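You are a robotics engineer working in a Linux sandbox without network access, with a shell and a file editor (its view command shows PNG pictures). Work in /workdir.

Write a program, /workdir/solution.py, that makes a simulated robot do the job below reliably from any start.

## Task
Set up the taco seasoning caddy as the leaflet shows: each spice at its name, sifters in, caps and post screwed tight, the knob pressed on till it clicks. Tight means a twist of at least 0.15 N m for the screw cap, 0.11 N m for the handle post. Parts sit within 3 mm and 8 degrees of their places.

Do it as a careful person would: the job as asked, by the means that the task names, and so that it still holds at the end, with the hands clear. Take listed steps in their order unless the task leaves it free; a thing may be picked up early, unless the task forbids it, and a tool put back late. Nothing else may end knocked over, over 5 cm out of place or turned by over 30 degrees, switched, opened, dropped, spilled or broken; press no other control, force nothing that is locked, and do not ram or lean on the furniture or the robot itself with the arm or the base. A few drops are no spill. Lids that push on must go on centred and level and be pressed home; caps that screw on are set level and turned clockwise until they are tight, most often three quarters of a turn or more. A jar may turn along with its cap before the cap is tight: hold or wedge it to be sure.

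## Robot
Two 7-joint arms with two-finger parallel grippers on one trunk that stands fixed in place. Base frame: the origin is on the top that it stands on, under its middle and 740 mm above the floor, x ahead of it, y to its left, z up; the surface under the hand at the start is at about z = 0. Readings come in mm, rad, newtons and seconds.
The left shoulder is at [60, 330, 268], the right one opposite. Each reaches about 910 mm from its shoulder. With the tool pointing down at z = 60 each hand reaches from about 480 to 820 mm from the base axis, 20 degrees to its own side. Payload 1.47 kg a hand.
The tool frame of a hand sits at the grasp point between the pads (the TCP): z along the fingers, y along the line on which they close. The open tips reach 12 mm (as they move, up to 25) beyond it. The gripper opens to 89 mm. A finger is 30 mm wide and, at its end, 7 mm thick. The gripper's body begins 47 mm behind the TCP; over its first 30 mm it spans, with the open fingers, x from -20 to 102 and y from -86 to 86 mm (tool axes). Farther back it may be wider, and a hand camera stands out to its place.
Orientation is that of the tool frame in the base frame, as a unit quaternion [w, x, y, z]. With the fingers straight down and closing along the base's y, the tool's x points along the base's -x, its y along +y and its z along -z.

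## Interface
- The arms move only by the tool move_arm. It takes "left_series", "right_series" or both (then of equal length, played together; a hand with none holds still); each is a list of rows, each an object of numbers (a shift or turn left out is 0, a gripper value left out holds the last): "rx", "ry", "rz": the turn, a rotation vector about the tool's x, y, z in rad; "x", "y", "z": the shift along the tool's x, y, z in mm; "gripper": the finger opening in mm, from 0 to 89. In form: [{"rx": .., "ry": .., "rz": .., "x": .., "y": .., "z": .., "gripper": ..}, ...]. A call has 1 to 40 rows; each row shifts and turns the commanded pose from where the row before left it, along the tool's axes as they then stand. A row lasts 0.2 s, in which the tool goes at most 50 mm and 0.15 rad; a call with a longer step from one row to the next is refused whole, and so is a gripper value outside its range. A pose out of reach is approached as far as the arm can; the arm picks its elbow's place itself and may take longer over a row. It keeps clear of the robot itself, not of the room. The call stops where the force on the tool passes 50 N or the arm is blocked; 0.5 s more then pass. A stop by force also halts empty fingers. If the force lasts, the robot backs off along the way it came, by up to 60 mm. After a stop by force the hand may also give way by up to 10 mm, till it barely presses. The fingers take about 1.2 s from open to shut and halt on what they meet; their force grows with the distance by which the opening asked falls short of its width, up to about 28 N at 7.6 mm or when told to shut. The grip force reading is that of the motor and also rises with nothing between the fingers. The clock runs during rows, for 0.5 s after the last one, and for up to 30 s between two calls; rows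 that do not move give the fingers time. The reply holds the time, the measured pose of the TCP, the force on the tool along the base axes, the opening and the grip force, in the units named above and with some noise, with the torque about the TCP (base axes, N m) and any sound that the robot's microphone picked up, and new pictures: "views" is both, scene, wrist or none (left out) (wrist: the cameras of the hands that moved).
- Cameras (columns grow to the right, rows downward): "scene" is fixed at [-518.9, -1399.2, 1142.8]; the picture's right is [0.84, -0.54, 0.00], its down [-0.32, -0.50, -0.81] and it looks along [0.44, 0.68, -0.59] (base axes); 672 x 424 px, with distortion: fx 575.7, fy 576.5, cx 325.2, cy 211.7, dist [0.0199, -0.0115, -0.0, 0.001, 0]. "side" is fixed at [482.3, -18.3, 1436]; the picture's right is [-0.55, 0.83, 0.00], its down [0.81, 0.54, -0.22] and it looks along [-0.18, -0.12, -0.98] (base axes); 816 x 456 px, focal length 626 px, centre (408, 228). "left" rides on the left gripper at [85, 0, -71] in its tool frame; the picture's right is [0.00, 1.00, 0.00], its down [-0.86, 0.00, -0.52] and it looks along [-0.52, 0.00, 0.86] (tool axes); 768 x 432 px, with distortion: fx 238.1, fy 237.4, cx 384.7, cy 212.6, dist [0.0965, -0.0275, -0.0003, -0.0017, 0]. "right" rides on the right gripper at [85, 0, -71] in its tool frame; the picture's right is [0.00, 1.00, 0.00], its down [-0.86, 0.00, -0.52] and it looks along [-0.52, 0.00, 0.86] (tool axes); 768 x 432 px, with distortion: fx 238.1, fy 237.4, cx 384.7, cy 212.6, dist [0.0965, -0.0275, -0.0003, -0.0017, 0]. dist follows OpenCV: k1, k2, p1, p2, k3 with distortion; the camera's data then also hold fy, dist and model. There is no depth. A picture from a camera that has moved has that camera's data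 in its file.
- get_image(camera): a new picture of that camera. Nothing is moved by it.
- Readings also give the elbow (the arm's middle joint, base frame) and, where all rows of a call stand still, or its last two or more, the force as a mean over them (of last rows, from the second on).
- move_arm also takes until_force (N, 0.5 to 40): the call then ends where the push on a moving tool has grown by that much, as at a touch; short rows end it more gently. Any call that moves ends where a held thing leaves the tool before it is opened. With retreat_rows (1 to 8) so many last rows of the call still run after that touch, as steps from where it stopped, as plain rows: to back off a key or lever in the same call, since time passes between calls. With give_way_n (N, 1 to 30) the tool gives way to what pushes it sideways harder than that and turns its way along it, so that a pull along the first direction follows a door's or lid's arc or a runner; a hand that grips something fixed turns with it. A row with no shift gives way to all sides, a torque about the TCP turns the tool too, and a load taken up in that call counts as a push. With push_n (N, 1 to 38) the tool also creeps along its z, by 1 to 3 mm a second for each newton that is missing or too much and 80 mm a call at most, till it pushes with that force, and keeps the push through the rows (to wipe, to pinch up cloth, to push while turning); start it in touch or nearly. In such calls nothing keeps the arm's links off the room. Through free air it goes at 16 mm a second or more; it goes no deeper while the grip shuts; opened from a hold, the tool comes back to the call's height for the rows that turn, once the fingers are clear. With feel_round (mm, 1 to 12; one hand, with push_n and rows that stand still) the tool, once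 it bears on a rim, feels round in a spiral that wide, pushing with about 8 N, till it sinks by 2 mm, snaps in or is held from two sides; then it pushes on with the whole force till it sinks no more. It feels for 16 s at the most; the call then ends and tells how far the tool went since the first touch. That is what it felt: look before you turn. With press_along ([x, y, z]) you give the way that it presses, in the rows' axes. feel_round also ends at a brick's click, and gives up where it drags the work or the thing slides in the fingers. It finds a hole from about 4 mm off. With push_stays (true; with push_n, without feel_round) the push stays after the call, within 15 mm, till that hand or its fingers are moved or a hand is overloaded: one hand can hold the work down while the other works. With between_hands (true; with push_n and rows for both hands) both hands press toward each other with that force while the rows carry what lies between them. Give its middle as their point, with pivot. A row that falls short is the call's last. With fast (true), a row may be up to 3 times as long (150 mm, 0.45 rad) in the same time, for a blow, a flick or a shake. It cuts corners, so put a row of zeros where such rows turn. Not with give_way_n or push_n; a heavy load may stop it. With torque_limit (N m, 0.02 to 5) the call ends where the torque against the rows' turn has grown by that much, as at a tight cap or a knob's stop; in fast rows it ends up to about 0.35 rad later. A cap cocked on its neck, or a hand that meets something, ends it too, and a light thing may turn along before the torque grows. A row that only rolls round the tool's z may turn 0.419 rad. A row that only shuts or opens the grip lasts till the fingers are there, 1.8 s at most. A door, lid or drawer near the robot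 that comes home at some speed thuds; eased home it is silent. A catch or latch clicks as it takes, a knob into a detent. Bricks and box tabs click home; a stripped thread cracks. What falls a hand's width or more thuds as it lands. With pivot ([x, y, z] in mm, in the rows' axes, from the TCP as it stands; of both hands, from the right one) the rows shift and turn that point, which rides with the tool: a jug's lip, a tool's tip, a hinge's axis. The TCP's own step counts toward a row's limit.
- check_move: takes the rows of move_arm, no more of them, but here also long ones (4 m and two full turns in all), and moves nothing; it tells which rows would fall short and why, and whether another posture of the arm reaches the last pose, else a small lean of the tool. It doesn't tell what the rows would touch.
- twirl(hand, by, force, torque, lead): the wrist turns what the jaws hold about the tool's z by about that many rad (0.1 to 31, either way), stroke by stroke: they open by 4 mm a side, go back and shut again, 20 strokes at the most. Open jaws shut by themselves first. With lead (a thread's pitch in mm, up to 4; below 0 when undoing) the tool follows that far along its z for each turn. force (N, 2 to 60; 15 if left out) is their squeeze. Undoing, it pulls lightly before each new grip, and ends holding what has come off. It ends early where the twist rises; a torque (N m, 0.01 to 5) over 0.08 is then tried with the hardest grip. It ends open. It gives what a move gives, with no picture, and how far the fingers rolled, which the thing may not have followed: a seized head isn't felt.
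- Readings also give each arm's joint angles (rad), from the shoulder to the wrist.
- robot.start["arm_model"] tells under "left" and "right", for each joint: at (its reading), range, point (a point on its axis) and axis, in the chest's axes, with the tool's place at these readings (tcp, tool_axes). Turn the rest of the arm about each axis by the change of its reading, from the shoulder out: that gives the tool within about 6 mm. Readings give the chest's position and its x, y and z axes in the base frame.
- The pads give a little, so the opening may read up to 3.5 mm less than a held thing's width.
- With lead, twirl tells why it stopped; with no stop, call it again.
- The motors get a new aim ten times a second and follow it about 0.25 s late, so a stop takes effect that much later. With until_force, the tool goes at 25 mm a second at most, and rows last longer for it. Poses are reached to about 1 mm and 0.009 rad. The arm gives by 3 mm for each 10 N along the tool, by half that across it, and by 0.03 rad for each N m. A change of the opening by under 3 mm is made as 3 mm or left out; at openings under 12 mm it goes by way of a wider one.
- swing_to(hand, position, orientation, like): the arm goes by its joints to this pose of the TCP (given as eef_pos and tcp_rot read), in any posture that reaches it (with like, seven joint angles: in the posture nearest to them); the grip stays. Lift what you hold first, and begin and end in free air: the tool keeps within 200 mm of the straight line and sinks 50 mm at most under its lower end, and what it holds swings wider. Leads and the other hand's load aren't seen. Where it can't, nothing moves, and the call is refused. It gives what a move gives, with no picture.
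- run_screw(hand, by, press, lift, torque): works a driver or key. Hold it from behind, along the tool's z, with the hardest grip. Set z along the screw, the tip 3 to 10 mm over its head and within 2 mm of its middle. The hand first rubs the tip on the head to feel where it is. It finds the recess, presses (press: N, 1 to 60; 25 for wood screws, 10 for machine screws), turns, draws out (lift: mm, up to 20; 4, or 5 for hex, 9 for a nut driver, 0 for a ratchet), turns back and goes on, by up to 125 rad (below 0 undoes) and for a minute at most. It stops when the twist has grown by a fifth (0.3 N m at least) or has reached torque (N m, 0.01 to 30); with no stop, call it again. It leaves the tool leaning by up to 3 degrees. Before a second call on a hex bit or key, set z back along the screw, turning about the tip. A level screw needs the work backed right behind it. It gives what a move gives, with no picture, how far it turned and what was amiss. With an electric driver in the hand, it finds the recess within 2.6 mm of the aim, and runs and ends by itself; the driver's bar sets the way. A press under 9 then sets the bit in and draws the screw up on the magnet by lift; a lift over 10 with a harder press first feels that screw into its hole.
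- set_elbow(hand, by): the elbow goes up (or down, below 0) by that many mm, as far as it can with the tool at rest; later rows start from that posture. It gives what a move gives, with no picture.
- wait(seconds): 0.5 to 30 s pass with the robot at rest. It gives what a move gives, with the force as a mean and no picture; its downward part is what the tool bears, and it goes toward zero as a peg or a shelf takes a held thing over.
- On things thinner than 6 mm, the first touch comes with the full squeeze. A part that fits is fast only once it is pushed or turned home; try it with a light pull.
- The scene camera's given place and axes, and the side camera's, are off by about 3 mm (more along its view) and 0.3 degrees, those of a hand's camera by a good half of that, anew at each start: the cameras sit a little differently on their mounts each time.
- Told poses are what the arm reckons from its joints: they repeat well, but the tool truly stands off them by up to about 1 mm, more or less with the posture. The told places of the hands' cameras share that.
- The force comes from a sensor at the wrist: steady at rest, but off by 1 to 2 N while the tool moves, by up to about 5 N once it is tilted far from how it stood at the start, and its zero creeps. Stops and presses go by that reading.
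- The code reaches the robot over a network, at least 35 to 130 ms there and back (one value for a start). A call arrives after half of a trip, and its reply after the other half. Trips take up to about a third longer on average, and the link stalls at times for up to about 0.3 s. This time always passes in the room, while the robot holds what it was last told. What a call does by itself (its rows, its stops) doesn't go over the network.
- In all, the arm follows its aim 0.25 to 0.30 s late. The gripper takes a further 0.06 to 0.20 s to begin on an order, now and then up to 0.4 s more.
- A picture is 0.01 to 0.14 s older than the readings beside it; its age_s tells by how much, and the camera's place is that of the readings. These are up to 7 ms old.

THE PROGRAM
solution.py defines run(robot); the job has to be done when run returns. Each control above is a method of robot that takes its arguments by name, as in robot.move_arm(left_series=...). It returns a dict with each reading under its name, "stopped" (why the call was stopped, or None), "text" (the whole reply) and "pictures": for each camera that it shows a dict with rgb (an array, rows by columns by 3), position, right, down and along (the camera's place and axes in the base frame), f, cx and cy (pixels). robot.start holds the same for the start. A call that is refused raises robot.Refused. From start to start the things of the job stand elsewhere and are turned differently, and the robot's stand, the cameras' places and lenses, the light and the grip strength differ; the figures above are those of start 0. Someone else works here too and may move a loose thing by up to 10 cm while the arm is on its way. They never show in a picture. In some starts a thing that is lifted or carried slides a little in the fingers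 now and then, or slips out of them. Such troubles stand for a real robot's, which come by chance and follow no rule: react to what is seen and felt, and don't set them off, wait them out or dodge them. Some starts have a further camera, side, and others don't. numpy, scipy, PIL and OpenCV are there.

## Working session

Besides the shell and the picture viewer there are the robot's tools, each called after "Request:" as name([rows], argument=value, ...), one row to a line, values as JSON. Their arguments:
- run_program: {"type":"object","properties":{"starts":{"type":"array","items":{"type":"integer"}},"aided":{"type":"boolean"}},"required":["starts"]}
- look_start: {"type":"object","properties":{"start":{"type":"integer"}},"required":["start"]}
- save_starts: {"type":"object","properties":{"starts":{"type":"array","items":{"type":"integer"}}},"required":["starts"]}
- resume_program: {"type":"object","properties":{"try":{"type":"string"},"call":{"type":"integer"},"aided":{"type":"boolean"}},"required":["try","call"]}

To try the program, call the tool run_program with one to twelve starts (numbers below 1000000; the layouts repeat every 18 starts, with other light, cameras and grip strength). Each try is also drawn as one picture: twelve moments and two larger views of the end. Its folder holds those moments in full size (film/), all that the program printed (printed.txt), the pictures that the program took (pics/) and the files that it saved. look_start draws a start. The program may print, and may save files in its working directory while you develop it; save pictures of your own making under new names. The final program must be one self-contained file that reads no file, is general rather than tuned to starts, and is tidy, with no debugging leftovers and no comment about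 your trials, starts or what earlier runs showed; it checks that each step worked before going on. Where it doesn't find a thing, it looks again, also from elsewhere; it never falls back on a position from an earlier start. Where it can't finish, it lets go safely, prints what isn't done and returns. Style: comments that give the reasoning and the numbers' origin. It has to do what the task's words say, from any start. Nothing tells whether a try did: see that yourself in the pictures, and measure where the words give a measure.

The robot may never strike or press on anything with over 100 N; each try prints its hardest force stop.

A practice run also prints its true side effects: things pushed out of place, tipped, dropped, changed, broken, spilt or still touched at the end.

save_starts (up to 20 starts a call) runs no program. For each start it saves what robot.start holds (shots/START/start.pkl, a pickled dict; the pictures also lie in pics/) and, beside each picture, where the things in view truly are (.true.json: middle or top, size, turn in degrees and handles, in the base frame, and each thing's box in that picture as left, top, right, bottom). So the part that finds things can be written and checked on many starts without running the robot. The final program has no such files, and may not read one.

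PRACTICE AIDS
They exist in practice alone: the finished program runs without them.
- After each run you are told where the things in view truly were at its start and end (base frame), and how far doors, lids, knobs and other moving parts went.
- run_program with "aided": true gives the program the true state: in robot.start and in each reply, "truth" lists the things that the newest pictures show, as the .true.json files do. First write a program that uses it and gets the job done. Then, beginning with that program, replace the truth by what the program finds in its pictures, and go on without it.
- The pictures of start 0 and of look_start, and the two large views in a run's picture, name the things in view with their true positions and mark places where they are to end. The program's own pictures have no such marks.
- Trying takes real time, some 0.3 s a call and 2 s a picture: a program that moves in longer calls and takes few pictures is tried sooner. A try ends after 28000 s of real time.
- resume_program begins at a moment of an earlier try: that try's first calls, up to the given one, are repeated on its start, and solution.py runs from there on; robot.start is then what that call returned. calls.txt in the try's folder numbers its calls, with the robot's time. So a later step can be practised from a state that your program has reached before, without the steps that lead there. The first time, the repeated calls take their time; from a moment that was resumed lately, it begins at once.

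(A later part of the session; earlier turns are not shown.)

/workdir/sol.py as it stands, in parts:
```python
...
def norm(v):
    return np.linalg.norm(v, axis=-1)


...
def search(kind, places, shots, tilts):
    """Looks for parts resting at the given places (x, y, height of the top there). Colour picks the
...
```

```bash
cd /workdir && cat src/50_room.py src/70_look.py; cat dev.py
```

```text
# ---------------------------------------------------------------- what is in the way

class Solid:
    """A box whose upright edges are rounded; with radius = half width it is a cylinder."""

    def __init__(self, T, half_x, half_y, bottom, top, radius=0.0):
        self.inverse = np.linalg.inv(T @ pose((0, 0, (bottom + top) / 2)))
        self.half, self.radius = np.array([half_x, half_y, (top - bottom) / 2]), radius

    def distance(self, points):
        q = np.abs(apply(self.inverse, points)) - self.half
        x, y, z = q[..., 0] + self.radius, q[..., 1] + self.radius, q[..., 2]
        side = np.hypot(np.maximum(x, 0), np.maximum(y, 0)) + np.minimum(np.maximum(x, y), 0) - self.radius
        return np.hypot(np.maximum(side, 0), np.maximum(z, 0)) + np.minimum(np.maximum(side, z), 0)


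def cylinder(T, radius, bottom, top):
    return Solid(T, radius, radius, bottom, top, radius)


def solids_of(part):
    if part.kind is SHAKER:
        return [Solid(part.T, 21, 21, 0, 65, 5), cylinder(part.T, 17.3, 60, 82)]
    if part.kind is SIFTER:
        return [cylinder(part.T, 14, 0, 8), cylinder(part.T, 17.2, 7.5, 13.5)]
    return [cylinder(part.T, part.kind.radius, 0, part.kind.height)]


def finger_balls(opening):
    """The fingers as rows of (x, y, z, radius) in the tool frame: 30 wide, 7 thick at the tip, then 12."""
    half, tip, across = opening / 2, finger_reach(opening), np.linspace(-15, 15, 5)
    finger = np.vstack([grid(across, (half, half + 7), (tip,), (0,)),
                        grid(across, (half, half + 12), tip - np.array([8, 20, 34]), (0,))])
    return np.vstack([finger, finger * (1, -1, 1, 1)])


def body_balls(opening):
    """The rest of the hand, with about 5 mm to spare all round."""
    half, tip = opening / 2, finger_reach(opening)
    links = np.array([(0, half + 18, tip - 50, 16), (0, half + 27, tip - 68, 18), (0, 46 + half / 2, -66, 22)])
    return np.vstack([links, links * (1, -1, 1, 1),
                      grid((-12, 12), (-36, -12, 12, 36), (-72, -100), (29,)),      # housing
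                      grid((55, 86), (-8, 8), (-74,), (27,)),                       # camera on its bracket
                      grid((-56,), (-12, 12), (-118, -148), (27,)),                 # box on the wrist
                      grid((0,), (0,), (-140, -190, -240, -280), (55,))])           # wrist


def hand_balls(opening):
    return np.vstack([finger_balls(opening), body_balls(opening)])


def clearance(balls, poses, solids):
    """For each tool pose, the least distance between the balls and the solids (at most 60)."""
    poses = np.reshape(poses, (-1, 4, 4))
    points = balls[:, :3] @ poses[:, :3, :3].transpose(0, 2, 1) + poses[:, None, :3, 3]
    least = np.full(len(poses), 60.0)
    span = (norm(balls[:, :3]) + balls[:, 3]).max()
    for solid in solids:
        near = solid.distance(poses[:, :3, 3]) < span + least
        if near.any():
            least[near] = np.minimum(least[near], (solid.distance(points[near]) - balls[:, 3]).min(1))
    return least


class Room:
    """Where everything stands, as far as it has been seen."""

    def __init__(self, arms):
        # Each arm's foot, first link and shoulder (which the robot gives a wide berth), and the trunk's pole.
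        self.fixed = [cylinder(pose((*arm.base, 0)), *sizes) for arm in arms for sizes in ((64, 0, 14), (52, 0, 330), (80, 200, 350))]
        self.fixed.append(Solid(np.eye(4), 75, 60, 0, 900, 45))
        self.caddy, self.leaflet = None, None
        self.mats, self.parts = {}, []      # the mats go by side: 1 is left, -1 right
        self.pegs = []          # the little peg that the post is parked on
        self.mounted = {}       # part: its pose in the caddy's frame

    def add_leaflet(self, T):
        """The card stands against the wall, under a shelf that comes as far forward as its foot."""
        self.leaflet = T
        self.fixed += [Solid(T @ LEAFLET_FACE, 150, 211, -150, 2), Solid(T @ pose((395, 0, 0)), 200, 2000, -100, 1500),
                       Solid(T @ pose((200, 0, 0)), 215, 2000, 585, 1500)]

    def move_caddy(self, T):
        self.caddy = T
        for part, local in self.mounted.items():
            part.T = T @ local

    def loose(self, kind):
        return [part for part in self.parts if part.kind is kind and part not in self.mounted]

    def strays(self, kind):
        """The loose parts that have fallen onto the caddy, in the way of the work."""
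        return [part for part in self.loose(kind) if norm(part.centre[:2] - self.caddy[:2, 3]) < 110]

    def ground(self):
        """What parts may rest on, and fingertips may come within a millimetre of."""
        solids = [Solid(np.eye(4), 3000, 3000, -500, 0), *self.mats.values()]
        if self.caddy is not None:
            solids.append(cylinder(self.caddy, 115, -50, FLOOR))
        return solids

    def things(self, but=()):
        solids = self.fixed + self.pegs + [s for part in self.parts if part not in but for s in solids_of(part)]
        if self.caddy is not None:
            solids += [Solid(self.caddy @ T, 24.8, 24.8, -5, 16, 6) for T in POCKETS] + [cylinder(self.caddy, 4, 0, 36)]
        return solids

    def height(self, xy):
        """The height of the ground at these places."""
        points = at_height(np.reshape(xy, (-1, 2)), 1.0)
        return np.max([(s.distance(points) < 0) * (s.half[2] - s.inverse[2, 3]) for s in self.ground()[1:]]
                      + [np.zeros(len(points))], 0)

    def places(self, centre, half_x, half_y, step=5):
        """A grid of places on the ground, less those inside the robot, the leaflet or the wall."""
        xy = grid(np.arange(-half_x, half_x, step), np.arange(-half_y, half_y, step)) + centre[:2]
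        places = np.c_[xy, self.height(xy)]
        return places[np.min([s.distance(places + 5 * UP) for s in self.fixed], 0) > 3]

    def perches(self):
        """Places above the caddy's floor where a part may have come to rest: the pockets' walls, the shakers."""
        xy = grid(*[np.arange(-100, 101, 5)] * 2)
        tops = [apply(p.T, at_height(xy[norm(xy) < 21], p.kind.height)) for p in self.mounted]
        return np.vstack([apply(self.caddy, at_height(xy[norm(xy) < 101], FLOOR + 14))] + tops)

    def blinds(self, but=()):
        """The corners of what may hide a part from a camera."""
        hulls = [part.hull for part in self.parts if part not in but]
        return hulls + ([] if self.leaflet is None else [apply(self.leaflet, LEAFLET_HULL)])


# ---------------------------------------------------------------- getting about and looking

SAFE = 195              # with the TCP this high, the empty hand passes over the post on its peg
CAMERA = (85, 0, -71)   # in the tool frame; it looks 31 degrees off the fingers


class Scout:
    """Moves the empty hands about, and keeps the room up to date from what they see."""

    def __init__(self, room):
        self.room = room
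        self.doubts = []        # finds at which a pick came to nothing
        self.hemmed = []        # parts that, seen from close by, had no room for a grasp

    def is_free(self, poses, margin):
        return clearance(hand_balls(70), poses, self.room.things()).min() > margin

    def lifted(self, arm, T, leaving=False):
        """T at a height to travel at, with a free straight way between the two. If it has to be, the hand is
        also drawn back along its fingers or to the middle of the arm's reach, and set upright."""
        middle = arm.base + 380 * unit(T[:2, 3] - arm.base) if T[0, 3] > 200 else (340, T[1, 3])
        lean = turn_vector((np.linalg.inv(T) @ pointing(T[:3, 3], yaw_of(T)))[:3, :3])
        things, balls, rated = self.room.things(), hand_balls(50), []
        # A hand that stands in among loose things may have to brush them, but never the robot or the furniture.
        least = min(0, clearance(balls, T, self.room.fixed)[0] - 1)
        for righted, share, back, height in grid((0, 0.5, 1), np.linspace(0, 1, 9), (0, 1), (SAFE, SAFE + 35)):
            rise = max(0, height - T[2, 3])
            shift = np.r_[share * (middle - T[:2, 3]) - back * rise * T[:2, 2], rise]
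            way = [shifted(T, t * shift) @ pose(R=turn(t * righted * lean)) for t in np.linspace(0.2, 1, 9)]
            if self.is_free(way[-1:], 14) and arm.solve(way[-1], arm.joints if leaving else None, np.pi) is not None \
                    and clearance(balls, way, self.room.fixed).min() > least and (not leaving or arm.can_go(way[-1])):
                rated.append((clearance(balls, way, things).min(), way[-1]))
                if rated[-1][0] > 2:
                    break
        if not rated:
            raise NoWay(f'the {arm.name} hand cannot get above {T[:2, 3].round()}')
        return max(rated, key=lambda r: r[0])[1]

    def legs(self, arm, start, end, splits=3):
        """Joint angles to swing through, or None. A swing that would bulge into something is cut in two."""
        path = np.array([arm.forward(joints)[0] for joints in np.linspace(start, end, 25)])
        if path[:, 2, 3].min() > SAFE - 25 and self.is_free(path[1:-1], 10):
            return [end]
        half_way = (path[0, :3, 3] + path[-1, :3, 3]) / 2
        for shift in ((0, 0, 0), (0, 0, 40), (*80 * unit(arm.base - half_way[:2]), 40)) if splits else ():
            middle = pose(half_way + shift, path[12, :3, :3])
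            joints = arm.solve(middle, (start + end) / 2, np.pi)
            if joints is not None and self.is_free([middle], 14):
                halves = [self.legs(arm, a, b, splits - 1) for a, b in ((start, joints), (joints, end))]
                if all(halves):
                    return halves[0] + halves[1]
        return None

    def travel(self, arm, goal):
        """Goes by the joints, which also brings the elbow back to the top; up and over if need be."""
        over, end = goal, arm.solve(goal, roll=np.pi)
        legs = end is not None and self.legs(arm, arm.joints, end, 0)
        if not legs:
            up, over = self.lifted(arm, arm.aim, leaving=True), self.lifted(arm, goal)
            if not np.allclose(up, arm.aim):
                arm.move(up)
            legs = self.legs(arm, arm.joints, arm.solve(over, roll=np.pi))
        if not legs:
            raise NoWay(f'there is no free way for the {arm.name} hand')
        for joints in legs:
            arm.swing(over if joints is legs[-1] else arm.forward(joints)[0], joints)
        if not np.allclose(over, goal):
            arm.move(goal)

    def park(self, arm):
        self.travel(arm, pointing((300, arm.side * 580, 240), arm.side * 30 * DEG))

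    def visit(self, arm, poses, most=9):
        """A picture from each of the poses that can be got to."""
        shots = []
        for T in poses:
            if len(shots) < most and arm.solve(T, roll=2.7) is not None and self.is_free([T], 12):
                try:
                    self.travel(arm, T)
                except NoWay:
                    continue
                shots.append(arm.look())
        return shots

    def scan(self, arm, x=340):
        """Straight down from 310 mm, where a picture takes in 1000 by 550 mm, along the arm's side."""
        T = pointing((0, 0, 0), -arm.side * 90 * DEG, 31 * DEG)
        return self.visit(arm, [shifted(T, (x, arm.side * y, 310) - apply(T, CAMERA)) for y in (590, 440, 290, 140, -10)])

    def views(self, arm, point, angles=(-55, 55, -110, 110, 0), most=2):
        """Close pictures of a point from several sides; the angles count from the side away from the arm."""
        # Near the trunk or its own foot, and at the end of its reach, the hand has to stand off and look across.
        away = np.array([max(point[0], 200), point[1]]) - arm.base
        over = np.r_[arm.base + np.clip(norm(away), 260, 640) * unit(away), max(175, point[2] + 85)]
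        yaws = bearing(away) + DEG * np.array(angles)
        return self.visit(arm, [pointing(over + about_z(yaw)[:, 0] * 25, yaw) for yaw in yaws], most)

    def calibrate(self, arm, angles):
        """Seen from four sides, the caddy must stay in one place: that shows how the camera really sits."""
        shots = self.views(arm, self.room.caddy[:3, 3], angles, 4)
        T, change = fit(CADDY, self.room.caddy, shots, (3, 3, 0, 0, 0, 0.03, 1.7, 1.7, 3, 0.004, 0.004, 0.004),
                        (5, 4, 3, 2, 1.5, 1, 1, 1))
        arm.camera.mount = change @ arm.camera.mount
        self.room.move_caddy(T)
        return shots

    def find_furniture(self, shots):
        """The caddy, the leaflet behind it, and a mat on each side. Tells whether all four were found:
        each has a support of 0.4 or more, and a chance line-up of other edges about 0.2."""
        room = self.room
        caddy, quality = find_standing(CADDY, grid(np.arange(180, 560, 9), np.arange(-400, 400, 9), np.arange(0, 72, 9) * DEG), shots)

        def near_caddy(model, x, y):
            around = grid(np.arange(-80, 81, 8) + x, np.arange(-96, 97, 8) + y, np.arange(-20, 21, 4) * DEG)
            return find_standing(model, around + (*caddy[:2, 3], 0), shots)

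        leaflet = near_caddy(LEAFLET, 200, 0)
        mats = [near_caddy(marking(oblong(*halves, 12, 2), MAT, 0, spacing=15), 0, side * 280) for side, halves in MATS.items()]
        if min(quality, *(q for _, q in (leaflet, *mats))) < 0.27:
            return False
        room.move_caddy(caddy)
        room.add_leaflet(leaflet[0])
        room.mats = {side: Solid(T, *MATS[side], -50, MAT, 12) for side, (T, _) in zip(MATS, mats)}
        return True

    def follow_caddy(self, shots):
        """The caddy stands loose and creeps under the work. Tells whether it is still about there."""
        for shot in shots:
            shot.hide(self.room.blinds())
        T = fit(CADDY, self.room.caddy, shots, (2, 2, 0, 0, 0, 0.025))[0]
        seen = support(CADDY, T[None], shots)[0][0] > 0.25
        if seen:
            self.room.move_caddy(T)
        return seen

    def refind_caddy(self, shots):
        """Searches 130 mm and 36 degrees round its last pose; a turn of 72 would confuse the pockets."""
        if not self.follow_caddy(shots):
            T = self.room.caddy
            for shot in shots:
                shot.hide([])
            T, quality = find_standing(CADDY, grid(*[np.arange(-130, 131, 6)] * 2, np.arange(-33, 34, 6) * DEG)
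                                       + (*T[:2, 3], bearing(T[:, 0])), shots)
            if quality > 0.15:
                self.room.move_caddy(T)
                self.follow_caddy(shots)

    def take_stock(self, shots, kinds, sides):
        """Finds the loose parts of these kinds afresh, on the left (1) or right (-1) of the table or both."""
        room = self.room

        def within(points):
            return np.any([side * (points[..., 1] - room.caddy[1, 3]) > -150 for side in sides], 0)

        room.parts = [p for p in room.parts if p.kind not in kinds or p in room.mounted or p.kept or not within(p.centre)]
        for shot in shots:
            shot.hide(room.blinds())
        places = room.places(np.array([340, 0]), 360, 760)
        places = np.vstack([places[within(places)], room.perches()])
        for kind in kinds:
            known = [*room.mounted, *room.loose(kind)]
            taken = [p.name for p in known if p.kind is kind]
            found = find(kind, places, shots, known) if len(taken) < kind.count else []
            for part in found:
                part.T = next((p.T for p in self.hemmed if p.kind is kind and lie_alike(p, part)), part.T)
                part.rating /= 1 + sum(overlap(part, d) for d in self.doubts if d.kind is kind)
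            found = [part for part in found if part.rating > 4]
            for part in found:
                # A fallen part is the rarer thing, and so is more often a label or a shadow that looks like one.
                part.rating /= 1 + 0.4 * (tilt(part.T) > 0.8)
            found.sort(key=lambda p: -p.rating)
            room.parts += name_shakers(found, shots, taken) if kind is SHAKER else found[:kind.count - len(taken)]

    def refit(self, part, model, shots):
        """Corrects a part's pose from close pictures; the last of them must still show it there."""
        kind, room = part.kind, self.room
        for shot in shots:
            shot.hide(room.blinds([part]))
        # Glass shows edges within edges, so a shaker's fit may stick: it is begun from several places.
        offsets = np.vstack([np.zeros(2), circle(3, 6 if kind is SHAKER else 3)])
        found = best_fit(kind, model, [shifted(part.T, (x, y, 0)) for x, y in offsets], shots, (6, 4, 3, 2, 1.5, 1, 1))
        # From so near, a part has a support of 0.3 to 0.7, and its empty place less than 0.2.
        if min(found.quality, support(model, found.T[None], shots[-1:])[0][0]) < 0.22:
            raise Trouble(f'the {part.name} is not where it was seen')
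        part.T, part.quality = self.settled(kind, found.T), found.quality

    def settled(self, kind, T):
        """Takes the small errors of tilt and height out of the pose of a part that rests on level ground."""
        up, k = T[2, :3], np.abs(T[2, :3]).argmax()
        face = np.eye(3)[k] * np.sign(up[k]) if kind.square or k == 2 else unit(up * (1, 1, 0))
        # One end may be up on a mat; a tilt of less than half that is an error of the fit.
        if norm(np.cross(face, up)) * (kind.width if k == 2 else max(kind.width, kind.height)) > MAT / 2:
            return T
        R = T[:3, :3] @ turn(np.cross(face, up))
        T = pose(apply(T, kind.middle) - R @ kind.middle, R)
        hull = apply(T, kind.hull)
        gaps = self.room.height(hull[:, :2]) - hull[:, 2].min()
        gap = gaps[np.abs(gaps).argmin()]
        return shifted(T, gap * UP) if abs(gap) < MAT / 2 else T


# ================================================================ DEV ONLY
import sys, time, pickle, traceback, os, functools
_real_run = run
_st = dict(n=0, truth=None, job=None, t=0, pics=0)
np.set_printoptions(suppress=True, linewidth=220, precision=1)
def L(*a): print(f"[{_st['n']} {_st['t']:.0f}s]", *a, flush=True)
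class _Logged:
    def __init__(s, r): s.r = r; s.start = r.start; s.Refused = r.Refused
    def __getattr__(s, name):
        def f(**kw):
            _st['n'] += 1
            try: rep = getattr(s.r, name)(**kw)
            except s.r.Refused as e:
                L('REFUSED', name, e, kw.get('position'), kw.get('like')); raise
            if name == 'check_move':
                if 'fall short' in rep['text']: L('check', rep['text'][:150])
                return rep
            if name == 'get_image':
                _st['truth'] = rep.get('truth'); _st['pics'] += 1
                h = kw['camera']; p = dict(rep['pictures'][h]); p['rgb'] = cv2.imencode('.png', p['rgb'], [cv2.IMWRITE_PNG_COMPRESSION, 1])[1]
                job = _st['job']; arm = job.left if h == 'left' else job.right
                p.update(solids=[[q.__dict__ for q in l] for l in (job.room.fixed, job.room.mats.values())], leaflet=job.room.leaflet, joints=arm.joints, hand=h, tool=arm.tool, opening=arm.opening, truth=rep.get('truth'), mount=arm.camera.mount, wood=arm.camera.wood, caddy=job.room.caddy,
                         held=arm.held and (arm.held[0].name, arm.held[1]), parts=[(q.kind.name, q.name, q.T, q in job.room.mounted) for q in job.room.parts])
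                pickle.dump(p, open(f"s{_st['n']:04d}.pkl", 'wb'))
                return rep
            _st['t'] = rep['t']
            h = kw.get('hand') or ('left' if 'left_series' in kw else 'right')
            extra = [l for l in rep['text'].split('\n') if not l.startswith(('t:', 'left_', 'right_', 'chest', 'left joints', 'right joints'))]
            extra = ' '.join(extra).replace("the force on the tool changed by as much as was asked; the commanded pose now lies on the row's line, as far along as the tool got", 'TOUCH')
            opts = {k: v for k, v in kw.items() if k not in ('left_series', 'right_series', 'hand', 'position', 'orientation', 'like')}
            n = len(kw.get(h + '_series', []))
            L('   .', h[0], name[:5], n or '', opts or '', rep[h + '_eef_pos'], 'F', rep[h + '_wrist_force'], 'w', rep[h + '_gripper_width'], 'j3,7', rep[h + '_joint angles'][2::4], extra)
            return rep
        return f
def _near(part):
    key = {'shaker': 'shaker', 'sifter': 'sifter', 'cap': 'cap', 'post': 'post'}.get(part.kind.name)
    c = [t for t in (_st['truth'] or []) if key and key in t['name']]
    if not c: return ''
    t = min(c, key=lambda t: norm(part.centre - t['centre']))
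    return f"err {part.centre - t['centre']} {t['name'].split()[0]} tilt {t['tilt']}"
def _hook(cls, name, after):
    old = getattr(cls, name)
    def new(self, *a, **k):
        t0 = time.process_time()
        try: r = old(self, *a, **k)
        except Trouble as e:
            if not getattr(e, 'told', 0): L('TROUBLE in', name, e); e.told = 1
            raise
        dt = time.process_time() - t0
        msg = after(self, r, *a, **k)
        if msg: L(name, msg, f'({dt:.1f}s)' if dt > 1 else '')
        return r
    setattr(cls, name, new)
def _c(room): return f'{room.caddy[:2, 3].round(2).tolist()} {bearing(room.caddy[:, 0]) / DEG:.2f}'
def _plan(p): return None if p is None else f"at {p[0][:3, 3]} yaw {bearing(p[0][:, 0]) / DEG:.0f} slant {180 - tilt(p[0]) / DEG:.0f} play {p[1]} straight {p[2]}"
_hook(Scout, 'refit', lambda s, r, part, model, shots: f"{part.name} {part.centre} tilt {tilt(part.T) / DEG:.1f} q {part.quality:.2f} last {support(model, part.T[None], shots[-1:])[0][0]:.2f} {_near(part)}"
      + (f' tints {(part.tints(shots) * 100).round()}' if part.kind is SHAKER else ''))
_hook(Scout, 'follow_caddy', lambda s, r, shots: f"{r} {_c(s.room)} q {support(CADDY, s.room.caddy[None], shots)[0][0]:.2f}")
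_hook(Scout, 'calibrate', lambda s, r, arm, angles: f"{arm.name} {_c(s.room)} q {support(CADDY, s.room.caddy[None], r)[0][0]:.2f} {arm.camera.mount[:3, 3]}")
_hook(Scout, 'take_stock', lambda s, r, shots, kinds, sides: ' '.join(f"{p.name[:4]}{p.centre.round().astype(int).tolist()}/{tilt(p.T) / DEG:.0f}/r{p.rating:.0f}".replace(' ', '') for p in s.room.parts if p.kind in kinds and p not in s.room.mounted) + '.')
_hook(Scout, 'find_furniture', lambda s, r, shots: f'{r}')
_hook(Planner, 'rescue', lambda s, r, arm, part: f'{arm.name} {part.name} {part.centre} axis {part.T[:3, 2] * 10} {r and (r[0][:3, 3], r[0][:3, 2] * 10, r[0][:3, 1] * 10, round(float(r[1])), r[2])}')
_hook(Job, 'choose', lambda s, r, *a: f"== {r[0].name}: {r[1].name} {r[1].centre} {r[2].name} {_plan(r[3])}" if r else 'NONE')
_hook(Worker, 'take_hold', lambda s, r, part: f"{part.name} foot {s.arm.held[1][:3, 3]} lean {lean_of(s.arm.held[1]) / DEG:.1f}")
_hook(Worker, 'check_hold', lambda s, r, shot: f"foot {s.arm.held[1][:3, 3]} q {support(s.arm.held[0].kind.model, s.arm.held[0].T[None], [shot])[0][0]:.2f} {_near(s.arm.held[0])}")
_hook(Worker, 'insert', lambda s, r, slot: f"{slot.kind.name} foot at {s.foot() - slot.seats(slot.kind.rest)[0][:3, 3]}")
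_old_best = best_fit
def best_fit(kind, model, seeds, shots, *a, **k):
    p = _old_best(kind, model, seeds, shots, *a, **k)
    f = sys._getframe(1)
    if f.f_code.co_name == 'sitting':
        L('seat', f.f_back.f_code.co_name, f.f_back.f_back.f_code.co_name, kind.name, 'off', (p.T - f.f_locals['there'])[:3, 3], f'tilt {tilt(p.T) / DEG:.1f} q {p.quality:.2f} rating {p.rating:.1f} n {len(shots)}', _near(p))
    return p
for _n in ('rescue', 'pick', 'press', 'screw', 'carry', 'inspect', 'fasten', 'free_hand'): _hook(Worker, _n, lambda *a, **k: None)
for _n in ('look_again', 'advance', 'survey', 'search_all', 'leave'): _hook(Job, _n, lambda *a, **k: None)
_old_read = read_pockets
def read_pockets(c, shots):
    r = _old_read(c, shots); L('read_pockets', [round(bearing((c @ POCKETS[k])[:, 0]) / DEG / 36) % 10 for k in r[0].values()] == [5, 9, 7, 1, 3], round(r[1], 2)); return r
_old_init = Job.__init__
def _init(self, robot): _st['job'] = self; _old_init(self, robot)
Job.__init__ = _init
def _traced(f):
    def g(self):
        try: return f(self)
        except Trouble: raise
        except Exception: traceback.print_exc(file=sys.stdout); raise
    return g
def run(robot):
    out = sys.stdout; sys.stdout = open('log.txt', 'w'); t0 = time.time()
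    for _n in ('run', 'leave'): setattr(Job, _n, _traced(getattr(Job, _n)))
    try: _real_run(_Logged(robot))
    except BaseException: traceback.print_exc(file=sys.stdout)
    L('END', f'cpu {time.process_time():.0f} real {time.time() - t0:.0f} pics {_st["pics"]} MB {__import__("resource").getrusage(0).ru_maxrss // 1024}')
    sys.stdout.flush(); sys.stdout = out
    lines = open('log.txt').read().split('\n')
    print(' | '.join(l[:90] for l in lines[-3:]), 'troubles', sum('TROUBLE' in l for l in lines))

if os.path.exists('/workdir/devexp.py'): exec(open('/workdir/devexp.py').read())
```

```bash
cd /workdir && ls runs | sed 's/_start.*//' | sort | uniq -c | tr '\n' ' '; echo; grep -h "\] seat " runs/*/log.txt | wc -l; grep "\] seat " runs/022_start3003/log.txt | head -8; cat src/20_shot.py | sed -n 1,200p
```

```text
      1 002       1 003       1 004       1 005       1 006       1 007       1 008       1 009       4 010       4 011       3 012      12 013       3 014       8 015       5 016       1 017       7 018       7 019       7 020       7 021       7 022       5 023       7 024       1 025       1 026       7 027 
831
[65 119s] seat look_again new shaker off [1.6 2.1 3.3] tilt 2.3 q 0.07 rating 1.6 n 2 err [-130.7 -254.9   18.3] oregano tilt 0
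[97 192s] seat look_again new shaker off [ 2.9  1.  -0.4] tilt 4.5 q 0.07 rating 1.3 n 2 err [ -6.3 -22.  -16.6] chilli tilt 0
[118 226s] seat inspect new shaker off [ 0.5 -0.2  0.2] tilt 0.6 q 0.48 rating 13.1 n 2 err [ 0.1 -0.4  0.2] chilli tilt 0
[139 256s] seat inspect new shaker off [ 0.2 -0.5  0.6] tilt 0.2 q 0.57 rating 15.6 n 2 err [ 0.7 -0.5  0.6] paprika tilt 0
[171 298s] seat look_again new shaker off [-3.2 -0.1 -1.5] tilt 2.2 q 0.12 rating 2.6 n 2 err [-0.9 76.4 -1.5] paprika tilt 0
[194 359s] seat inspect new shaker off [-0.4  0.7  0.7] tilt 0.1 q 0.54 rating 13.4 n 2 err [ 0.3 -0.4  0.7] oregano tilt 0
[215 389s] seat inspect new shaker off [ 0.5  0.4 -0.1] tilt 0.9 q 0.47 rating 12.3 n 2 err [ 0.   0.1 -0.1] cumin tilt 0
[252 443s] seat look_again new shaker off [-2.9 -0.1 -2.1] tilt 1.9 q 0.12 rating 2.6 n 2 err [-1.7 75.4 -2.1] paprika tilt 0

# ---------------------------------------------------------------- pictures and model fitting

def sample(image, uv):
    """Bilinear look-up at any array of pixel positions; zero outside the picture."""
    flat = np.float32(uv).reshape(-1, 2)
    rows = -(-len(flat) // 1024)
    padded = np.resize(flat, (rows, 1024, 2)) if rows > 1 else flat[None]
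    out = cv2.remap(image, padded, None, cv2.INTER_LINEAR)
    return out.reshape(-1, *image.shape[2:])[:len(flat)].reshape(*uv.shape[:-1], *image.shape[2:])


def finger_reach(opening):
    """How far the tips stand beyond the TCP: 12 mm when open, more as their 55 mm links swing in."""
    return np.sqrt(55.0 ** 2 - (opening / 2 - 9.0) ** 2) - 30.0


class Camera:
    """What is learnt about one hand camera: how it really sits on its mount, and its colour cast."""

    def __init__(self):
        self.mount = np.eye(4)
        self.wood = None


class Shot:
    """One undistorted picture of a hand camera, with its edge maps."""

    def __init__(self, picture, camera, tool, opening):
        self.camera, self.tool = camera, tool
        self.f = np.array([picture['f'], picture.get('fy', picture['f'])], np.float32)
        self.centre = np.array([picture['cx'], picture['cy']], np.float32)
        K = np.array([[self.f[0], 0, self.centre[0]], [0, self.f[1], self.centre[1]], [0, 0, 1.0]])
        size = picture['rgb'].shape[1::-1]
        maps = cv2.initUndistortRectifyMap(K, np.array(picture.get('dist', [0] * 5), float), None, K, size, cv2.CV_32FC1)
        self.rgb = cv2.remap(picture['rgb'], *maps, cv2.INTER_CUBIC, borderMode=cv2.BORDER_REPLICATE)
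        R = Rotation.from_matrix([picture['right'], picture['down'], picture['along']]).as_matrix()
        self.told = pose(-R @ np.array(picture['position'], float), R)
        self.soft = cv2.GaussianBlur(self.rgb, (0, 0), 1.2)
        self.levels = self.edge_maps()
        self.clear = self.beside_gripper(opening) & (maps[0] > 2) & (maps[0] < size[0] - 3) \
            & (maps[1] > 2) & (maps[1] < size[1] - 3)
        self.hide([])

    @property
    def view(self):
        """Takes base coordinates to camera coordinates."""
        return self.camera.mount @ self.told

    @property
    def eye(self):
        return np.linalg.inv(self.view)[:3, 3]

    def pixels(self, points):
        q = apply(self.view, points)
        return q[..., :2] / np.maximum(q[..., 2:], 1) * self.f + self.centre

    def edge_maps(self):
        """Per pixel: the brightness gradient, and the colour gradient with its angle doubled (which
        drops its sign). Both are divided by their neighbourhood's strongest, so that faint and strong
        edges count alike whatever the exposure. Three coarser levels serve the wide searches."""
        smooth = cv2.GaussianBlur(np.float32(self.rgb), (0, 0), 0.8)
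        # Shadows change brightness and not hue, so the two hue channels count more.
        mixed = cv2.transform(smooth, np.array([[0.33, 0.34, 0.33], [0.7, -0.7, 0], [0.3, 0.3, -0.6]]))
        gx, gy = (cv2.Sobel(mixed, -1, dx, 1 - dx, scale=0.125) for dx in (1, 0))
        total = np.ones((1, 3))
        cos2, sin2 = cv2.transform(gx * gx - gy * gy, total), cv2.transform(2 * gx * gy, total)
        strength = np.sqrt(cv2.magnitude(cos2, sin2)) + 1e-3
        # The floor is the grain and the wood's figure: 0.8 grey levels a pixel, plus 2.5 %.
        scale = cv2.blur(cv2.dilate(strength, np.ones((5, 5))) + 0.025 * mixed[..., 0], (3, 3)) + 0.8
        level = cv2.merge([gx[..., 0] / scale, gy[..., 0] / scale, cos2 / strength / scale, sin2 / strength / scale])
        levels = [np.int16(level * 1000)]
        for _ in range(3):
            level = cv2.pyrDown(level)
            # Thin edges fade as they spread; the gain brings them back to full strength.
            levels.append(np.int16(level * 1000 * 1.5 ** len(levels)))
        return levels

    def beside_gripper(self, opening):
        mask = np.ones(self.rgb.shape[:2], np.uint8)
        half, tip = opening / 2, finger_reach(opening)
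        finger = grid((-16, 16), (half - 0.5, half + 13), (tip + 1, tip - 50))
        links = grid((-13, 13), (half + 5, half + 26), (tip - 36, tip - 50))
        links = np.vstack([links, grid((-15, 15), (30, 58 + half / 2), (-50,))])
        body = grid((-20, 36), (-62, 62), (-53, -62))
        for points in (finger, finger * (1, -1, 1), links, links * (1, -1, 1), body):
            self.fill(mask, apply(self.tool, points), 0)
        return cv2.erode(mask, np.ones((9, 5))) > 0

    def fill(self, image, points, value):
        uv = np.int32(np.clip(self.pixels(points), -4000, 4000).round())
        cv2.fillConvexPoly(image, cv2.convexHull(uv), value)

    def hide(self, hulls):
        """Notes how far one can see at each pixel, given the corner points of things in the way."""
        depth = np.full(self.clear.shape, 5000, np.int16)
        far = [apply(self.view, h)[:, 2] for h in hulls]
        for i in np.argsort([-z.mean() for z in far]):
            if far[i].min() > 10:
                self.fill(depth, hulls[i], int(far[i].mean()))
        self.depth = depth * self.clear

    def in_field(self, points, radius):
        q = apply(self.view, points)
        return (np.abs(q[..., :2]) < q[..., 2:] * self.centre / self.f + 1.5 * radius).all(-1)

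    def sees(self, uv, depth):
        h, w = self.depth.shape
        u, v = np.clip(uv[..., 0], 0, w - 1).astype(int), np.clip(uv[..., 1], 0, h - 1).astype(int)
        return (depth > 20) & (depth < self.depth[v, u])

    def tint(self, points):
        """The colour at these points as (brightness, red over green, yellow over blue), in logarithms
        and relative to the table's wood, which takes out the exposure and the cast. NaN where hidden."""
        uv = self.pixels(points)
        f = np.log((sample(self.soft, uv) + 8.0) / (self.camera.wood + 8))
        f = f @ np.array([[1 / 3, 1, 0.5], [1 / 3, -1, 0.5], [1 / 3, 0, -1]])
        return np.where(self.sees(uv, apply(self.view, points)[..., 2])[..., None], f, np.nan)

    def project(self, model, T):
        """The model's pieces for a stack of model-to-camera poses: pixel, normal, weight, contrast."""
        model, R, t = np.float32(model), np.float32(T[:, :3, :3]), np.float32(T[:, None, :3, 3])
        eye = -(t @ R)[:, 0]
        left, right = (eye @ n.T > (n * model[:, :3]).sum(1) for n in (model[:, 6:9], model[:, 9:12]))
        q, d = model[:, :3] @ R.transpose(0, 2, 1) + t, model[:, 3:6] @ R.transpose(0, 2, 1)
        z = np.maximum(q[..., 2:], 1)
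        uv = q[..., :2] / z
        along = (d[..., :2] - uv * d[..., 2:]) * (self.f / z)
        length = np.hypot(along[..., 0], along[..., 1]) + 1e-6
        normal = np.stack([-along[..., 1] / length, along[..., 0] / length], -1)
        uv = uv * self.f + self.centre
        both = left & right
        weight = ((left ^ right) * model[:, 12] + both * model[:, 14]) * length * self.sees(uv, z[..., 0])
        return uv, normal, weight, (np.float32(left) - right) * model[:, 13] + both * model[:, 15]

    def response(self, uv, normal, contrast, level=0):
        """How well the picture shows such an edge there, from -1 to 1."""
        m = sample(self.levels[level], uv / 2 ** level) * np.float32(0.001)
        nx, ny = normal[..., 0], normal[..., 1]
        return np.where(contrast != 0, contrast * (m[..., 0] * nx + m[..., 1] * ny),
                        m[..., 2] * (nx * nx - ny * ny) + m[..., 3] * 2 * nx * ny)


def support(model, poses, shots, level=0):
    """For each pose: the mean response along the model's visible edges, and the root of their length
    in pixels. The first says how well it fits; the product of the two, how sure that is."""
    total, length = np.zeros(len(poses)), np.zeros(len(poses))
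    for shot in shots:
        T = shot.view @ poses
        near = np.flatnonzero(shot.in_field(poses[:, :3, 3], norm(model[:, :3]).max()))
        for i in np.array_split(near, len(near) // 600 + 1) if len(near) else []:
            uv, normal, weight, contrast = shot.project(model, T[i])
            total[i] += (weight * shot.response(uv, normal, contrast, level)).sum(1)
            length[i] += weight.sum(1)
    # 30 pixels of doubt keep a pose of which hardly anything shows from scoring well.
    return total / (length + 30), np.sqrt(length)


def fit(model, T, shots, spread, reaches=(4, 3, 2, 1.5, 1, 1), pivot=0.0, axes=np.eye(3)):
    """Pulls the model onto the nearest edges in the shots, by Gauss-Newton steps.

    spread says how far the pose may be off: 3 shifts, 3 turns (along the given axes, about the
    point at the height pivot on the model's z), and optionally 6 more for the camera's mount.
    A zero holds that freedom fast. reaches are the search ranges of the rounds, in pixels.
    Returns the pose and the change of the mount."""
    spread = np.r_[spread, np.zeros(12 - len(spread))]
    free = np.eye(12)[spread > 0] * spread[spread > 0, None]
    centre = apply(T, (0, 0, pivot))

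    def poses(x):
        d = x @ free
        moves, mounts = np.tile(np.eye(4), (2, len(d), 1, 1))
        moves[:, :3, :3], mounts[:, :3, :3] = turn(d[:, 3:6] @ axes.T), turn(d[:, 9:])
        moves[:, :3, 3], mounts[:, :3, 3] = centre - moves[:, :3, :3] @ centre + d[:, :3] @ axes.T, d[:, 6:9]
        return moves @ T, mounts

    x, nudge = np.zeros(len(free)), 0.02
    for reach in reaches:
        things, mounts = poses(x + nudge * np.eye(len(x) + 1, len(x), -1))
        offsets = np.float32(np.linspace(-1, 1, 17) * (1.5 * reach + 0.5))
        H, g = np.eye(len(x)), -x
        for shot in shots:
            uv, normal, weight, contrast = shot.project(model, mounts @ shot.view @ things)
            on = weight[0] > 0
            if not on.any():
                continue
            uv, normal, weight, contrast = uv[:, on], normal[0, on], weight[0, on], contrast[0, on]
            J = ((uv[1:] - uv[0]) * normal).sum(-1).T / nudge
            profile = shot.response(uv[0, :, None] + offsets[:, None] * normal[:, None], normal[:, None], contrast[:, None])
            rows = np.arange(len(profile))
            k = np.clip((profile * np.exp(-0.3 * (offsets / reach) ** 2)).argmax(1), 1, len(offsets) - 2)
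            a, b, c = profile[rows, k - 1], profile[rows, k], profile[rows, k + 1]
            miss = offsets[k] + (offsets[1] - offsets[0]) * np.clip((c - a) / np.maximum(4 * b - 2 * a - 2 * c, 1e-3), -1, 1)
            # One independent measure for each 10 pixels of clear edge, good to half the reach.
            w = 0.4 * weight * np.maximum(b - 0.1, 0) / (reach ** 2 + 2 * miss ** 2)
            H, g = H + J.T @ (J * w[:, None]), g + J.T @ (w * miss)
        x = x + np.linalg.solve(H, g)
    things, mounts = poses(x[None])
    return things[0], mounts[0]
```

```bash
cd /workdir && cat > t58.py <<'EOF'
import re, glob, collections, numpy as np
rows=collections.defaultdict(list)
for f in sorted(glob.glob('runs/*/log.txt')):
    for l in open(f):
        m=re.search(r'\] seat (\w+) (\w+) (\w+) off \[(.*?)\] tilt (\S+) q (\S+) rating (\S+) n (\d)(.*)',l)
        if not m: continue
        off=np.array(m[4].split(),float)
        e=re.search(r'err \[(.*?)\] (\S+) tilt (\S+)',m[9])
        err=np.array(e[1].split(),float) if e else None
        true = None if e is None else (np.linalg.norm(err)<5 and float(e[3])<8)
        rows[m[3]].append((true,m[1],off,float(m[5]),float(m[6]),float(m[7]),int(m[8]),f.split('/')[1],l.split(']')[0], err))
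for k,r in rows.items():
    print('==',k,len(r))
    for flag in (True,False,None):
        s=[x for x in r if x[0] is flag or (x[0] is not None and flag is not None and bool(x[0])==flag)]
        if not s: continue
        q=np.array([x[4] for x in s]); ra=np.array([x[5] for x in s])
        print(flag,len(s),'q',np.percentile(q,[0,2,10,50,90,100]).round(2),'rating',np.percentile(ra,[0,2,10,50,90,100]).round(1))
        if flag is True:
            for x in sorted(s,key=lambda x:x[5])[:5]: print('    low',x[1:])
            for x in sorted(s,key=lambda x:x[4])[:3]: print('    lowq',x[1:])
        elif flag is False:
            for x in sorted(s,key=lambda x:-x[4])[:6]: print('    high',x[1:])
        else:
            for x in sorted(s,key=lambda x:x[4])[:8]: print('    ?',x[1:])
EOF
python3 t58.py
```

```text
== shaker 315
True 192 q [0.3  0.33 0.42 0.48 0.55 0.6 ] rating [ 2.7  2.9 10.2 12.3 15.  16.6]
    low ('look_again', array([-0.4, -0.4, -0.5]), 0.5, 0.3, 2.7, 2, '020_start3005', '[1118 2223s', array([-0. ,  0.6, -0.5]))
    low ('look_again', array([-0.7, -0.4, -1.2]), 0.5, 0.34, 2.7, 2, '020_start3005', '[1275 2571s', array([-0.2,  0.6, -1.2]))
    low ('look_again', array([-0.5, -0.5, -0.4]), 0.5, 0.31, 2.8, 2, '020_start3005', '[1064 2103s', array([ 0. ,  0.6, -0.4]))
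    low ('look_again', array([-0.5, -0.4, -0.4]), 0.5, 0.32, 2.8, 2, '020_start3005', '[1091 2162s', array([ 0.1,  0.8, -0.4]))
    low ('look_again', array([-1.2,  1.4, -0.6]), 1.5, 0.33, 2.9, 2, '020_start3005', '[1209 2428s', array([-0.3, -0.2, -0.6]))
    lowq ('look_again', array([-0.4, -0.4, -0.5]), 0.5, 0.3, 2.7, 2, '020_start3005', '[1118 2223s', array([-0. ,  0.6, -0.5]))
    lowq ('look_again', array([-0.5, -0.5, -0.4]), 0.5, 0.31, 2.8, 2, '020_start3005', '[1064 2103s', array([ 0. ,  0.6, -0.4]))
    lowq ('look_again', array([-0.5, -0.4, -0.4]), 0.5, 0.32, 2.8, 2, '020_start3005', '[1091 2162s', array([ 0.1,  0.8, -0.4]))
False 123 q [0.03 0.05 0.07 0.12 0.17 0.24] rating [0.7 0.8 1.3 2.2 3.5 4.4]
    high ('look_again', array([ 0.6, -2.9, -5.2]), 5.0, 0.24, 3.7, 2, '020_start3010', '[72 122s', array([ -88.7, -118.8,   13.7]))
    high ('look_again', array([ 1. , -2.3, -4.7]), 5.3, 0.24, 3.7, 2, '021_start3010', '[72 119s', array([ -49.6, -121.8,   18.1]))
    high ('look_again', array([ 0.8, -3.1, -4.7]), 5.2, 0.24, 3.7, 2, '022_start3010', '[72 120s', array([ -66.5, -123. ,   17.1]))
    high ('look_again', array([ 2.8, -2.1, -2.9]), 2.9, 0.2, 3.8, 2, '021_start3010', '[210 386s', array([-9. , 24.4, -1. ]))
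    high ('look_again', array([ 4. , -3.6, -2.9]), 3.3, 0.19, 4.3, 2, '021_start3010', '[533 1126s', array([-8.3, 22.9, -0.9]))
    high ('look_again', array([ 4.5, -2.6, -2.9]), 4.0, 0.19, 4.2, 2, '021_start3010', '[729 1570s', array([-8.1, 23.3, -1. ]))
== sifter 166
True 123 q [0.56 0.57 0.62 0.66 0.7  0.71] rating [10.  10.5 10.9 12.  12.7 13.2]
    low ('inspect', array([-1. ,  0.3, -3.5]), 1.0, 0.57, 10.0, 2, '019_start18', '[354 631s', array([ 0.1,  0.9, -0.3]))
    low ('inspect', array([-0.6, -0.1, -1. ]), 1.7, 0.56, 10.1, 2, '021_start194', '[241 349s', array([-0.4, -0.1,  0.3]))
    low ('inspect', array([-0.4, -0.7, -3.4]), 0.2, 0.65, 10.4, 2, '018_start3', '[308 523s', array([-0.1, -0.3, -0.2]))
    low ('inspect', array([-0.7, -1. , -0.5]), 0.1, 0.59, 10.6, 2, '021_start192', '[267 399s', array([-0. , -1.1, -0.2]))
    low ('inspect', array([ 0.2,  0.7, -3.2]), 0.7, 0.62, 10.7, 2, '016_start5', '[161 250s', array([-0.3,  0. ,  0. ]))
    lowq ('inspect', array([-0.6, -0.1, -1. ]), 1.7, 0.56, 10.1, 2, '021_start194', '[241 349s', array([-0.4, -0.1,  0.3]))
    lowq ('inspect', array([-1. ,  0.3, -3.5]), 1.0, 0.57, 10.0, 2, '019_start18', '[354 631s', array([ 0.1,  0.9, -0.3]))
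    lowq ('inspect', array([-0.3,  0. , -0.5]), 0.4, 0.57, 10.8, 2, '021_start191', '[400 669s', array([-0.3,  0.5,  0.7]))
False 41 q [0.06 0.07 0.08 0.15 0.21 0.31] rating [0.2 0.2 0.2 0.6 1.  5.3]
    high ('look_again', array([ 1. , -0.8,  1.9]), 3.7, 0.31, 5.3, 2, '022_start3005', '[583 1123s', array([-1.5,  0.4,  0.1]))
    high ('look_again', array([-2.6, -1. , -7.2]), 1.3, 0.23, 1.0, 2, '021_start191', '[467 767s', array([72.3, 24. , -3.9]))
    high ('look_again', array([-2.3, -1.1, -6.9]), 1.5, 0.22, 1.1, 2, '021_start191', '[505 853s', array([72.6, 24.2, -3.6]))
    high ('look_again', array([ 1.6,  0.4, -2.8]), 2.4, 0.21, 0.7, 2, '018_start3', '[266 454s', array([120.7, -38.6,   0.5]))
    high ('look_again', array([-0.2,  0.5, -4.6]), 1.8, 0.21, 0.8, 2, '021_start190', '[400 703s', array([ 45.2, -63.4,  -1.3]))
    high ('look_again', array([-0. , -0.2, -4.6]), 2.1, 0.21, 0.7, 2, '021_start190', '[532 962s', array([ 45.4, -63.9,  -1.4]))
None 2 q [0.13 0.14 0.17 0.35 0.53 0.57] rating [ 0.4  0.6  1.4  5.4  9.4 10.4]
    ? ('look_again', array([ 0.6,  0.3, -0.5]), 0.5, 0.13, 0.4, 2, '020_start3005', '[383 668s', None)
    ? ('inspect', array([ 0.5, -0.8, -1.3]), 0.6, 0.57, 10.4, 2, '020_start3005', '[402 723s', None)
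== cap 256
True 224 q [0.36 0.39 0.44 0.52 0.6  0.65] rating [ 4.4  6.4  7.3  9.3 11.1 12.7]
    low ('inspect', array([0.1, 0.2, 0.3]), 1.3, 0.4, 4.4, 2, '021_start194', '[414 700s', array([-1.2,  0.2,  0.4]))
    low ('inspect', array([-0.9, -0.2, -0.4]), 1.2, 0.58, 5.4, 2, '019_start18', '[563 1119s', array([ 0.1,  0.2, -0.2]))
    low ('inspect', array([ 0.7, -0.1, -5.1]), 0.5, 0.52, 6.1, 2, '021_start194', '[444 786s', array([-1. ,  0. ,  0.1]))
    low ('inspect', array([ 0.4,  0.4, -5.3]), 1.5, 0.5, 6.2, 2, '021_start194', '[475 871s', array([-0.8,  0.2, -0.1]))
    low ('inspect', array([-0.5,  0.9, -0.1]), 0.5, 0.55, 6.3, 2, '021_start194', '[465 816s', array([-1. ,  0.4,  0.1]))
    lowq ('inspect', array([-0.4, -0.5, -0.2]), 0.4, 0.36, 6.6, 2, '020_start3001', '[738 1392s', array([-0.7, -0.2,  0. ]))
    lowq ('inspect', array([ 0.5, -0.1, -0.7]), 0.5, 0.38, 7.1, 2, '016_start7', '[459 941s', array([-0.2, -1.2, -0.5]))
    lowq ('inspect', array([ 0. ,  0.3, -5.2]), 0.5, 0.38, 7.0, 2, '016_start7', '[497 1073s', array([-0. , -0.8,  0. ]))
False 28 q [0.05 0.06 0.08 0.11 0.17 0.19] rating [0.1 0.1 0.1 0.2 0.4 0.7]
    high ('look_again', array([-1.7, -1.7, -3.3]), 1.1, 0.19, 0.2, 2, '021_start191', '[692 1278s', array([-1.6, 76.8,  1.9]))
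    high ('look_again', array([-0.4,  0.3,  1.6]), 0.4, 0.17, 0.2, 2, '018_start3', '[422 724s', array([118.8, -38.7,   6.8]))
    high ('look_again', array([-0.8,  0.2,  0.5]), 1.1, 0.17, 0.3, 2, '020_start3005', '[595 1145s', array([ 45.5, -62.3,   5.7]))
    high ('look_again', array([-0.9, -0.7,  0.4]), 1.2, 0.17, 0.2, 2, '020_start3005', '[693 1390s', array([ 45.3, -63. ,   5.6]))
    high ('look_again', array([-1.2, -0.2, -1.9]), 1.2, 0.17, 0.1, 2, '020_start3005', '[730 1446s', array([ 44.7, -62.7,   3.3]))
    high ('look_again', array([-2.8, -2.5, -3.9]), 1.2, 0.17, 0.2, 2, '022_start3005', '[840 1675s', array([ 71.3, -25.9,   1.3]))
None 4 q [0.16 0.16 0.16 0.34 0.53 0.53] rating [0.2 0.2 0.2 4.3 8.9 9.1]
    ? ('look_again', array([-2.2, -0.7, -3.3]), 2.6, 0.16, 0.2, 2, '022_start3005', '[735 1476s', None)
    ? ('look_again', array([-2.4, -2.5, -3.9]), 1.0, 0.16, 0.2, 2, '022_start3005', '[800 1613s', None)
    ? ('inspect', array([-0.4, -0.2,  0.1]), 0.7, 0.53, 9.1, 2, '022_start3005', '[754 1514s', None)
    ? ('inspect', array([ 0.1,  0.1, -4.9]), 0.4, 0.53, 8.4, 2, '022_start3005', '[764 1570s', None)
== post 62
True 42 q [0.35 0.36 0.39 0.42 0.46 0.49] rating [4.8 4.9 5.4 6.4 7.4 7.9]
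    low ('inspect', array([-0.4, -1.4, -4.3]), 0.6, 0.35, 4.8, 2, '021_start196', '[454 955s', array([-0.8,  0.9, -0.8]))
    low ('inspect', array([ 0.7, -1.1, -3.8]), 0.3, 0.43, 4.9, 2, '021_start194', '[537 1056s', array([ 0.1, -0.4, -0.3]))
    low ('inspect', array([ 0.6,  0.3, -4.6]), 0.5, 0.47, 5.3, 2, '016_start7', '[526 1184s', array([-0.3,  1.2, -1.1]))
    low ('inspect', array([-0.5, -0.1, -4.6]), 0.3, 0.46, 5.3, 2, '019_start18', '[603 1270s', array([ 0.1, -0.6, -1.1]))
    low ('inspect', array([-0.4,  0.1, -1.8]), 0.3, 0.44, 5.4, 2, '019_start18', '[594 1205s', array([ 0.2, -0.2, -1.3]))
    lowq ('inspect', array([-0.4, -1.4, -4.3]), 0.6, 0.35, 4.8, 2, '021_start196', '[454 955s', array([-0.8,  0.9, -0.8]))
    lowq ('inspect', array([-0.6, -1.9, -1.4]), 1.1, 0.36, 5.9, 2, '021_start196', '[445 882s', array([-1. ,  0.7, -0.9]))
    lowq ('inspect', array([-1.5, -0.3, -1.1]), 0.7, 0.37, 5.7, 2, '016_start7', '[517 1110s', array([-1.6,  1.6, -0.6]))
False 20 q [0.03 0.04 0.07 0.08 0.13 0.16] rating [0.6 0.8 1.2 1.5 2.1 2.6]
    high ('look_again', array([-2.2, -2. ,  2.8]), 3.1, 0.16, 2.6, 2, '019_start20', '[444 867s', array([-224.3, -367. ,   86.2]))
    high ('look_again', array([ 3.6,  1.6, -3.1]), 0.6, 0.15, 2.4, 2, '019_start27', '[820 1748s', array([24.2, 24.8, 46.4]))
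    high ('look_again', array([-2.6, -3.3,  2.3]), 3.7, 0.13, 2.1, 2, '019_start20', '[512 1006s', array([-223.3, -335.7,   27.7]))
    high ('look_again', array([ 3.5,  2.3, -3.2]), 0.4, 0.13, 2.1, 2, '019_start27', '[615 1315s', array([24.3, 25. , 46.3]))
    high ('look_again', array([-0.6, -2.5,  3.1]), 2.9, 0.13, 2.1, 2, '022_start3005', '[978 1963s', array([ -45.1, -233.1,   79.5]))
    high ('look_again', array([-1. , -1.7,  3.5]), 2.8, 0.11, 2.0, 2, '022_start3005', '[1012 2042s', array([  -4.2, -271.5,   21.9]))
== knob 32
None 32 q [0.05 0.06 0.07 0.64 0.7  0.71] rating [ 0.1  0.1  0.1  9.4 10.3 10.7]
    ? ('look_again', array([ 2.3, -0.3, -0.1]), 1.0, 0.05, 0.1, 2, '022_start3010', '[932 1826s', None)
    ? ('look_again', array([ 1.7,  1.8, -3.1]), 1.4, 0.06, 0.1, 2, '020_start3001', '[816 1594s', None)
    ? ('look_again', array([ 3.2, -0.8,  0.5]), 0.9, 0.06, 0.1, 2, '022_start3010', '[795 1638s', None)
    ? ('look_again', array([-1.7,  0.2, -3.8]), 0.5, 0.07, 0.1, 2, '018_start1009', '[582 1154s', None)
    ? ('look_again', array([0.4, 2.3, 2.2]), 0.8, 0.07, 0.1, 2, '022_start3003', '[1224 2280s', None)
    ? ('look_again', array([ 2. , -1.2, -1.8]), 1.0, 0.07, 0.1, 2, '022_start3010', '[727 1543s', None)
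    ? ('look_again', array([-0.9, -0.3, -6.1]), 0.9, 0.09, 0.1, 2, '018_start1009', '[514 1057s', None)
    ? ('look_again', array([1.2, 2.3, 3.2]), 1.2, 0.09, 0.1, 2, '022_start3003', '[1200 2240s', None)
```

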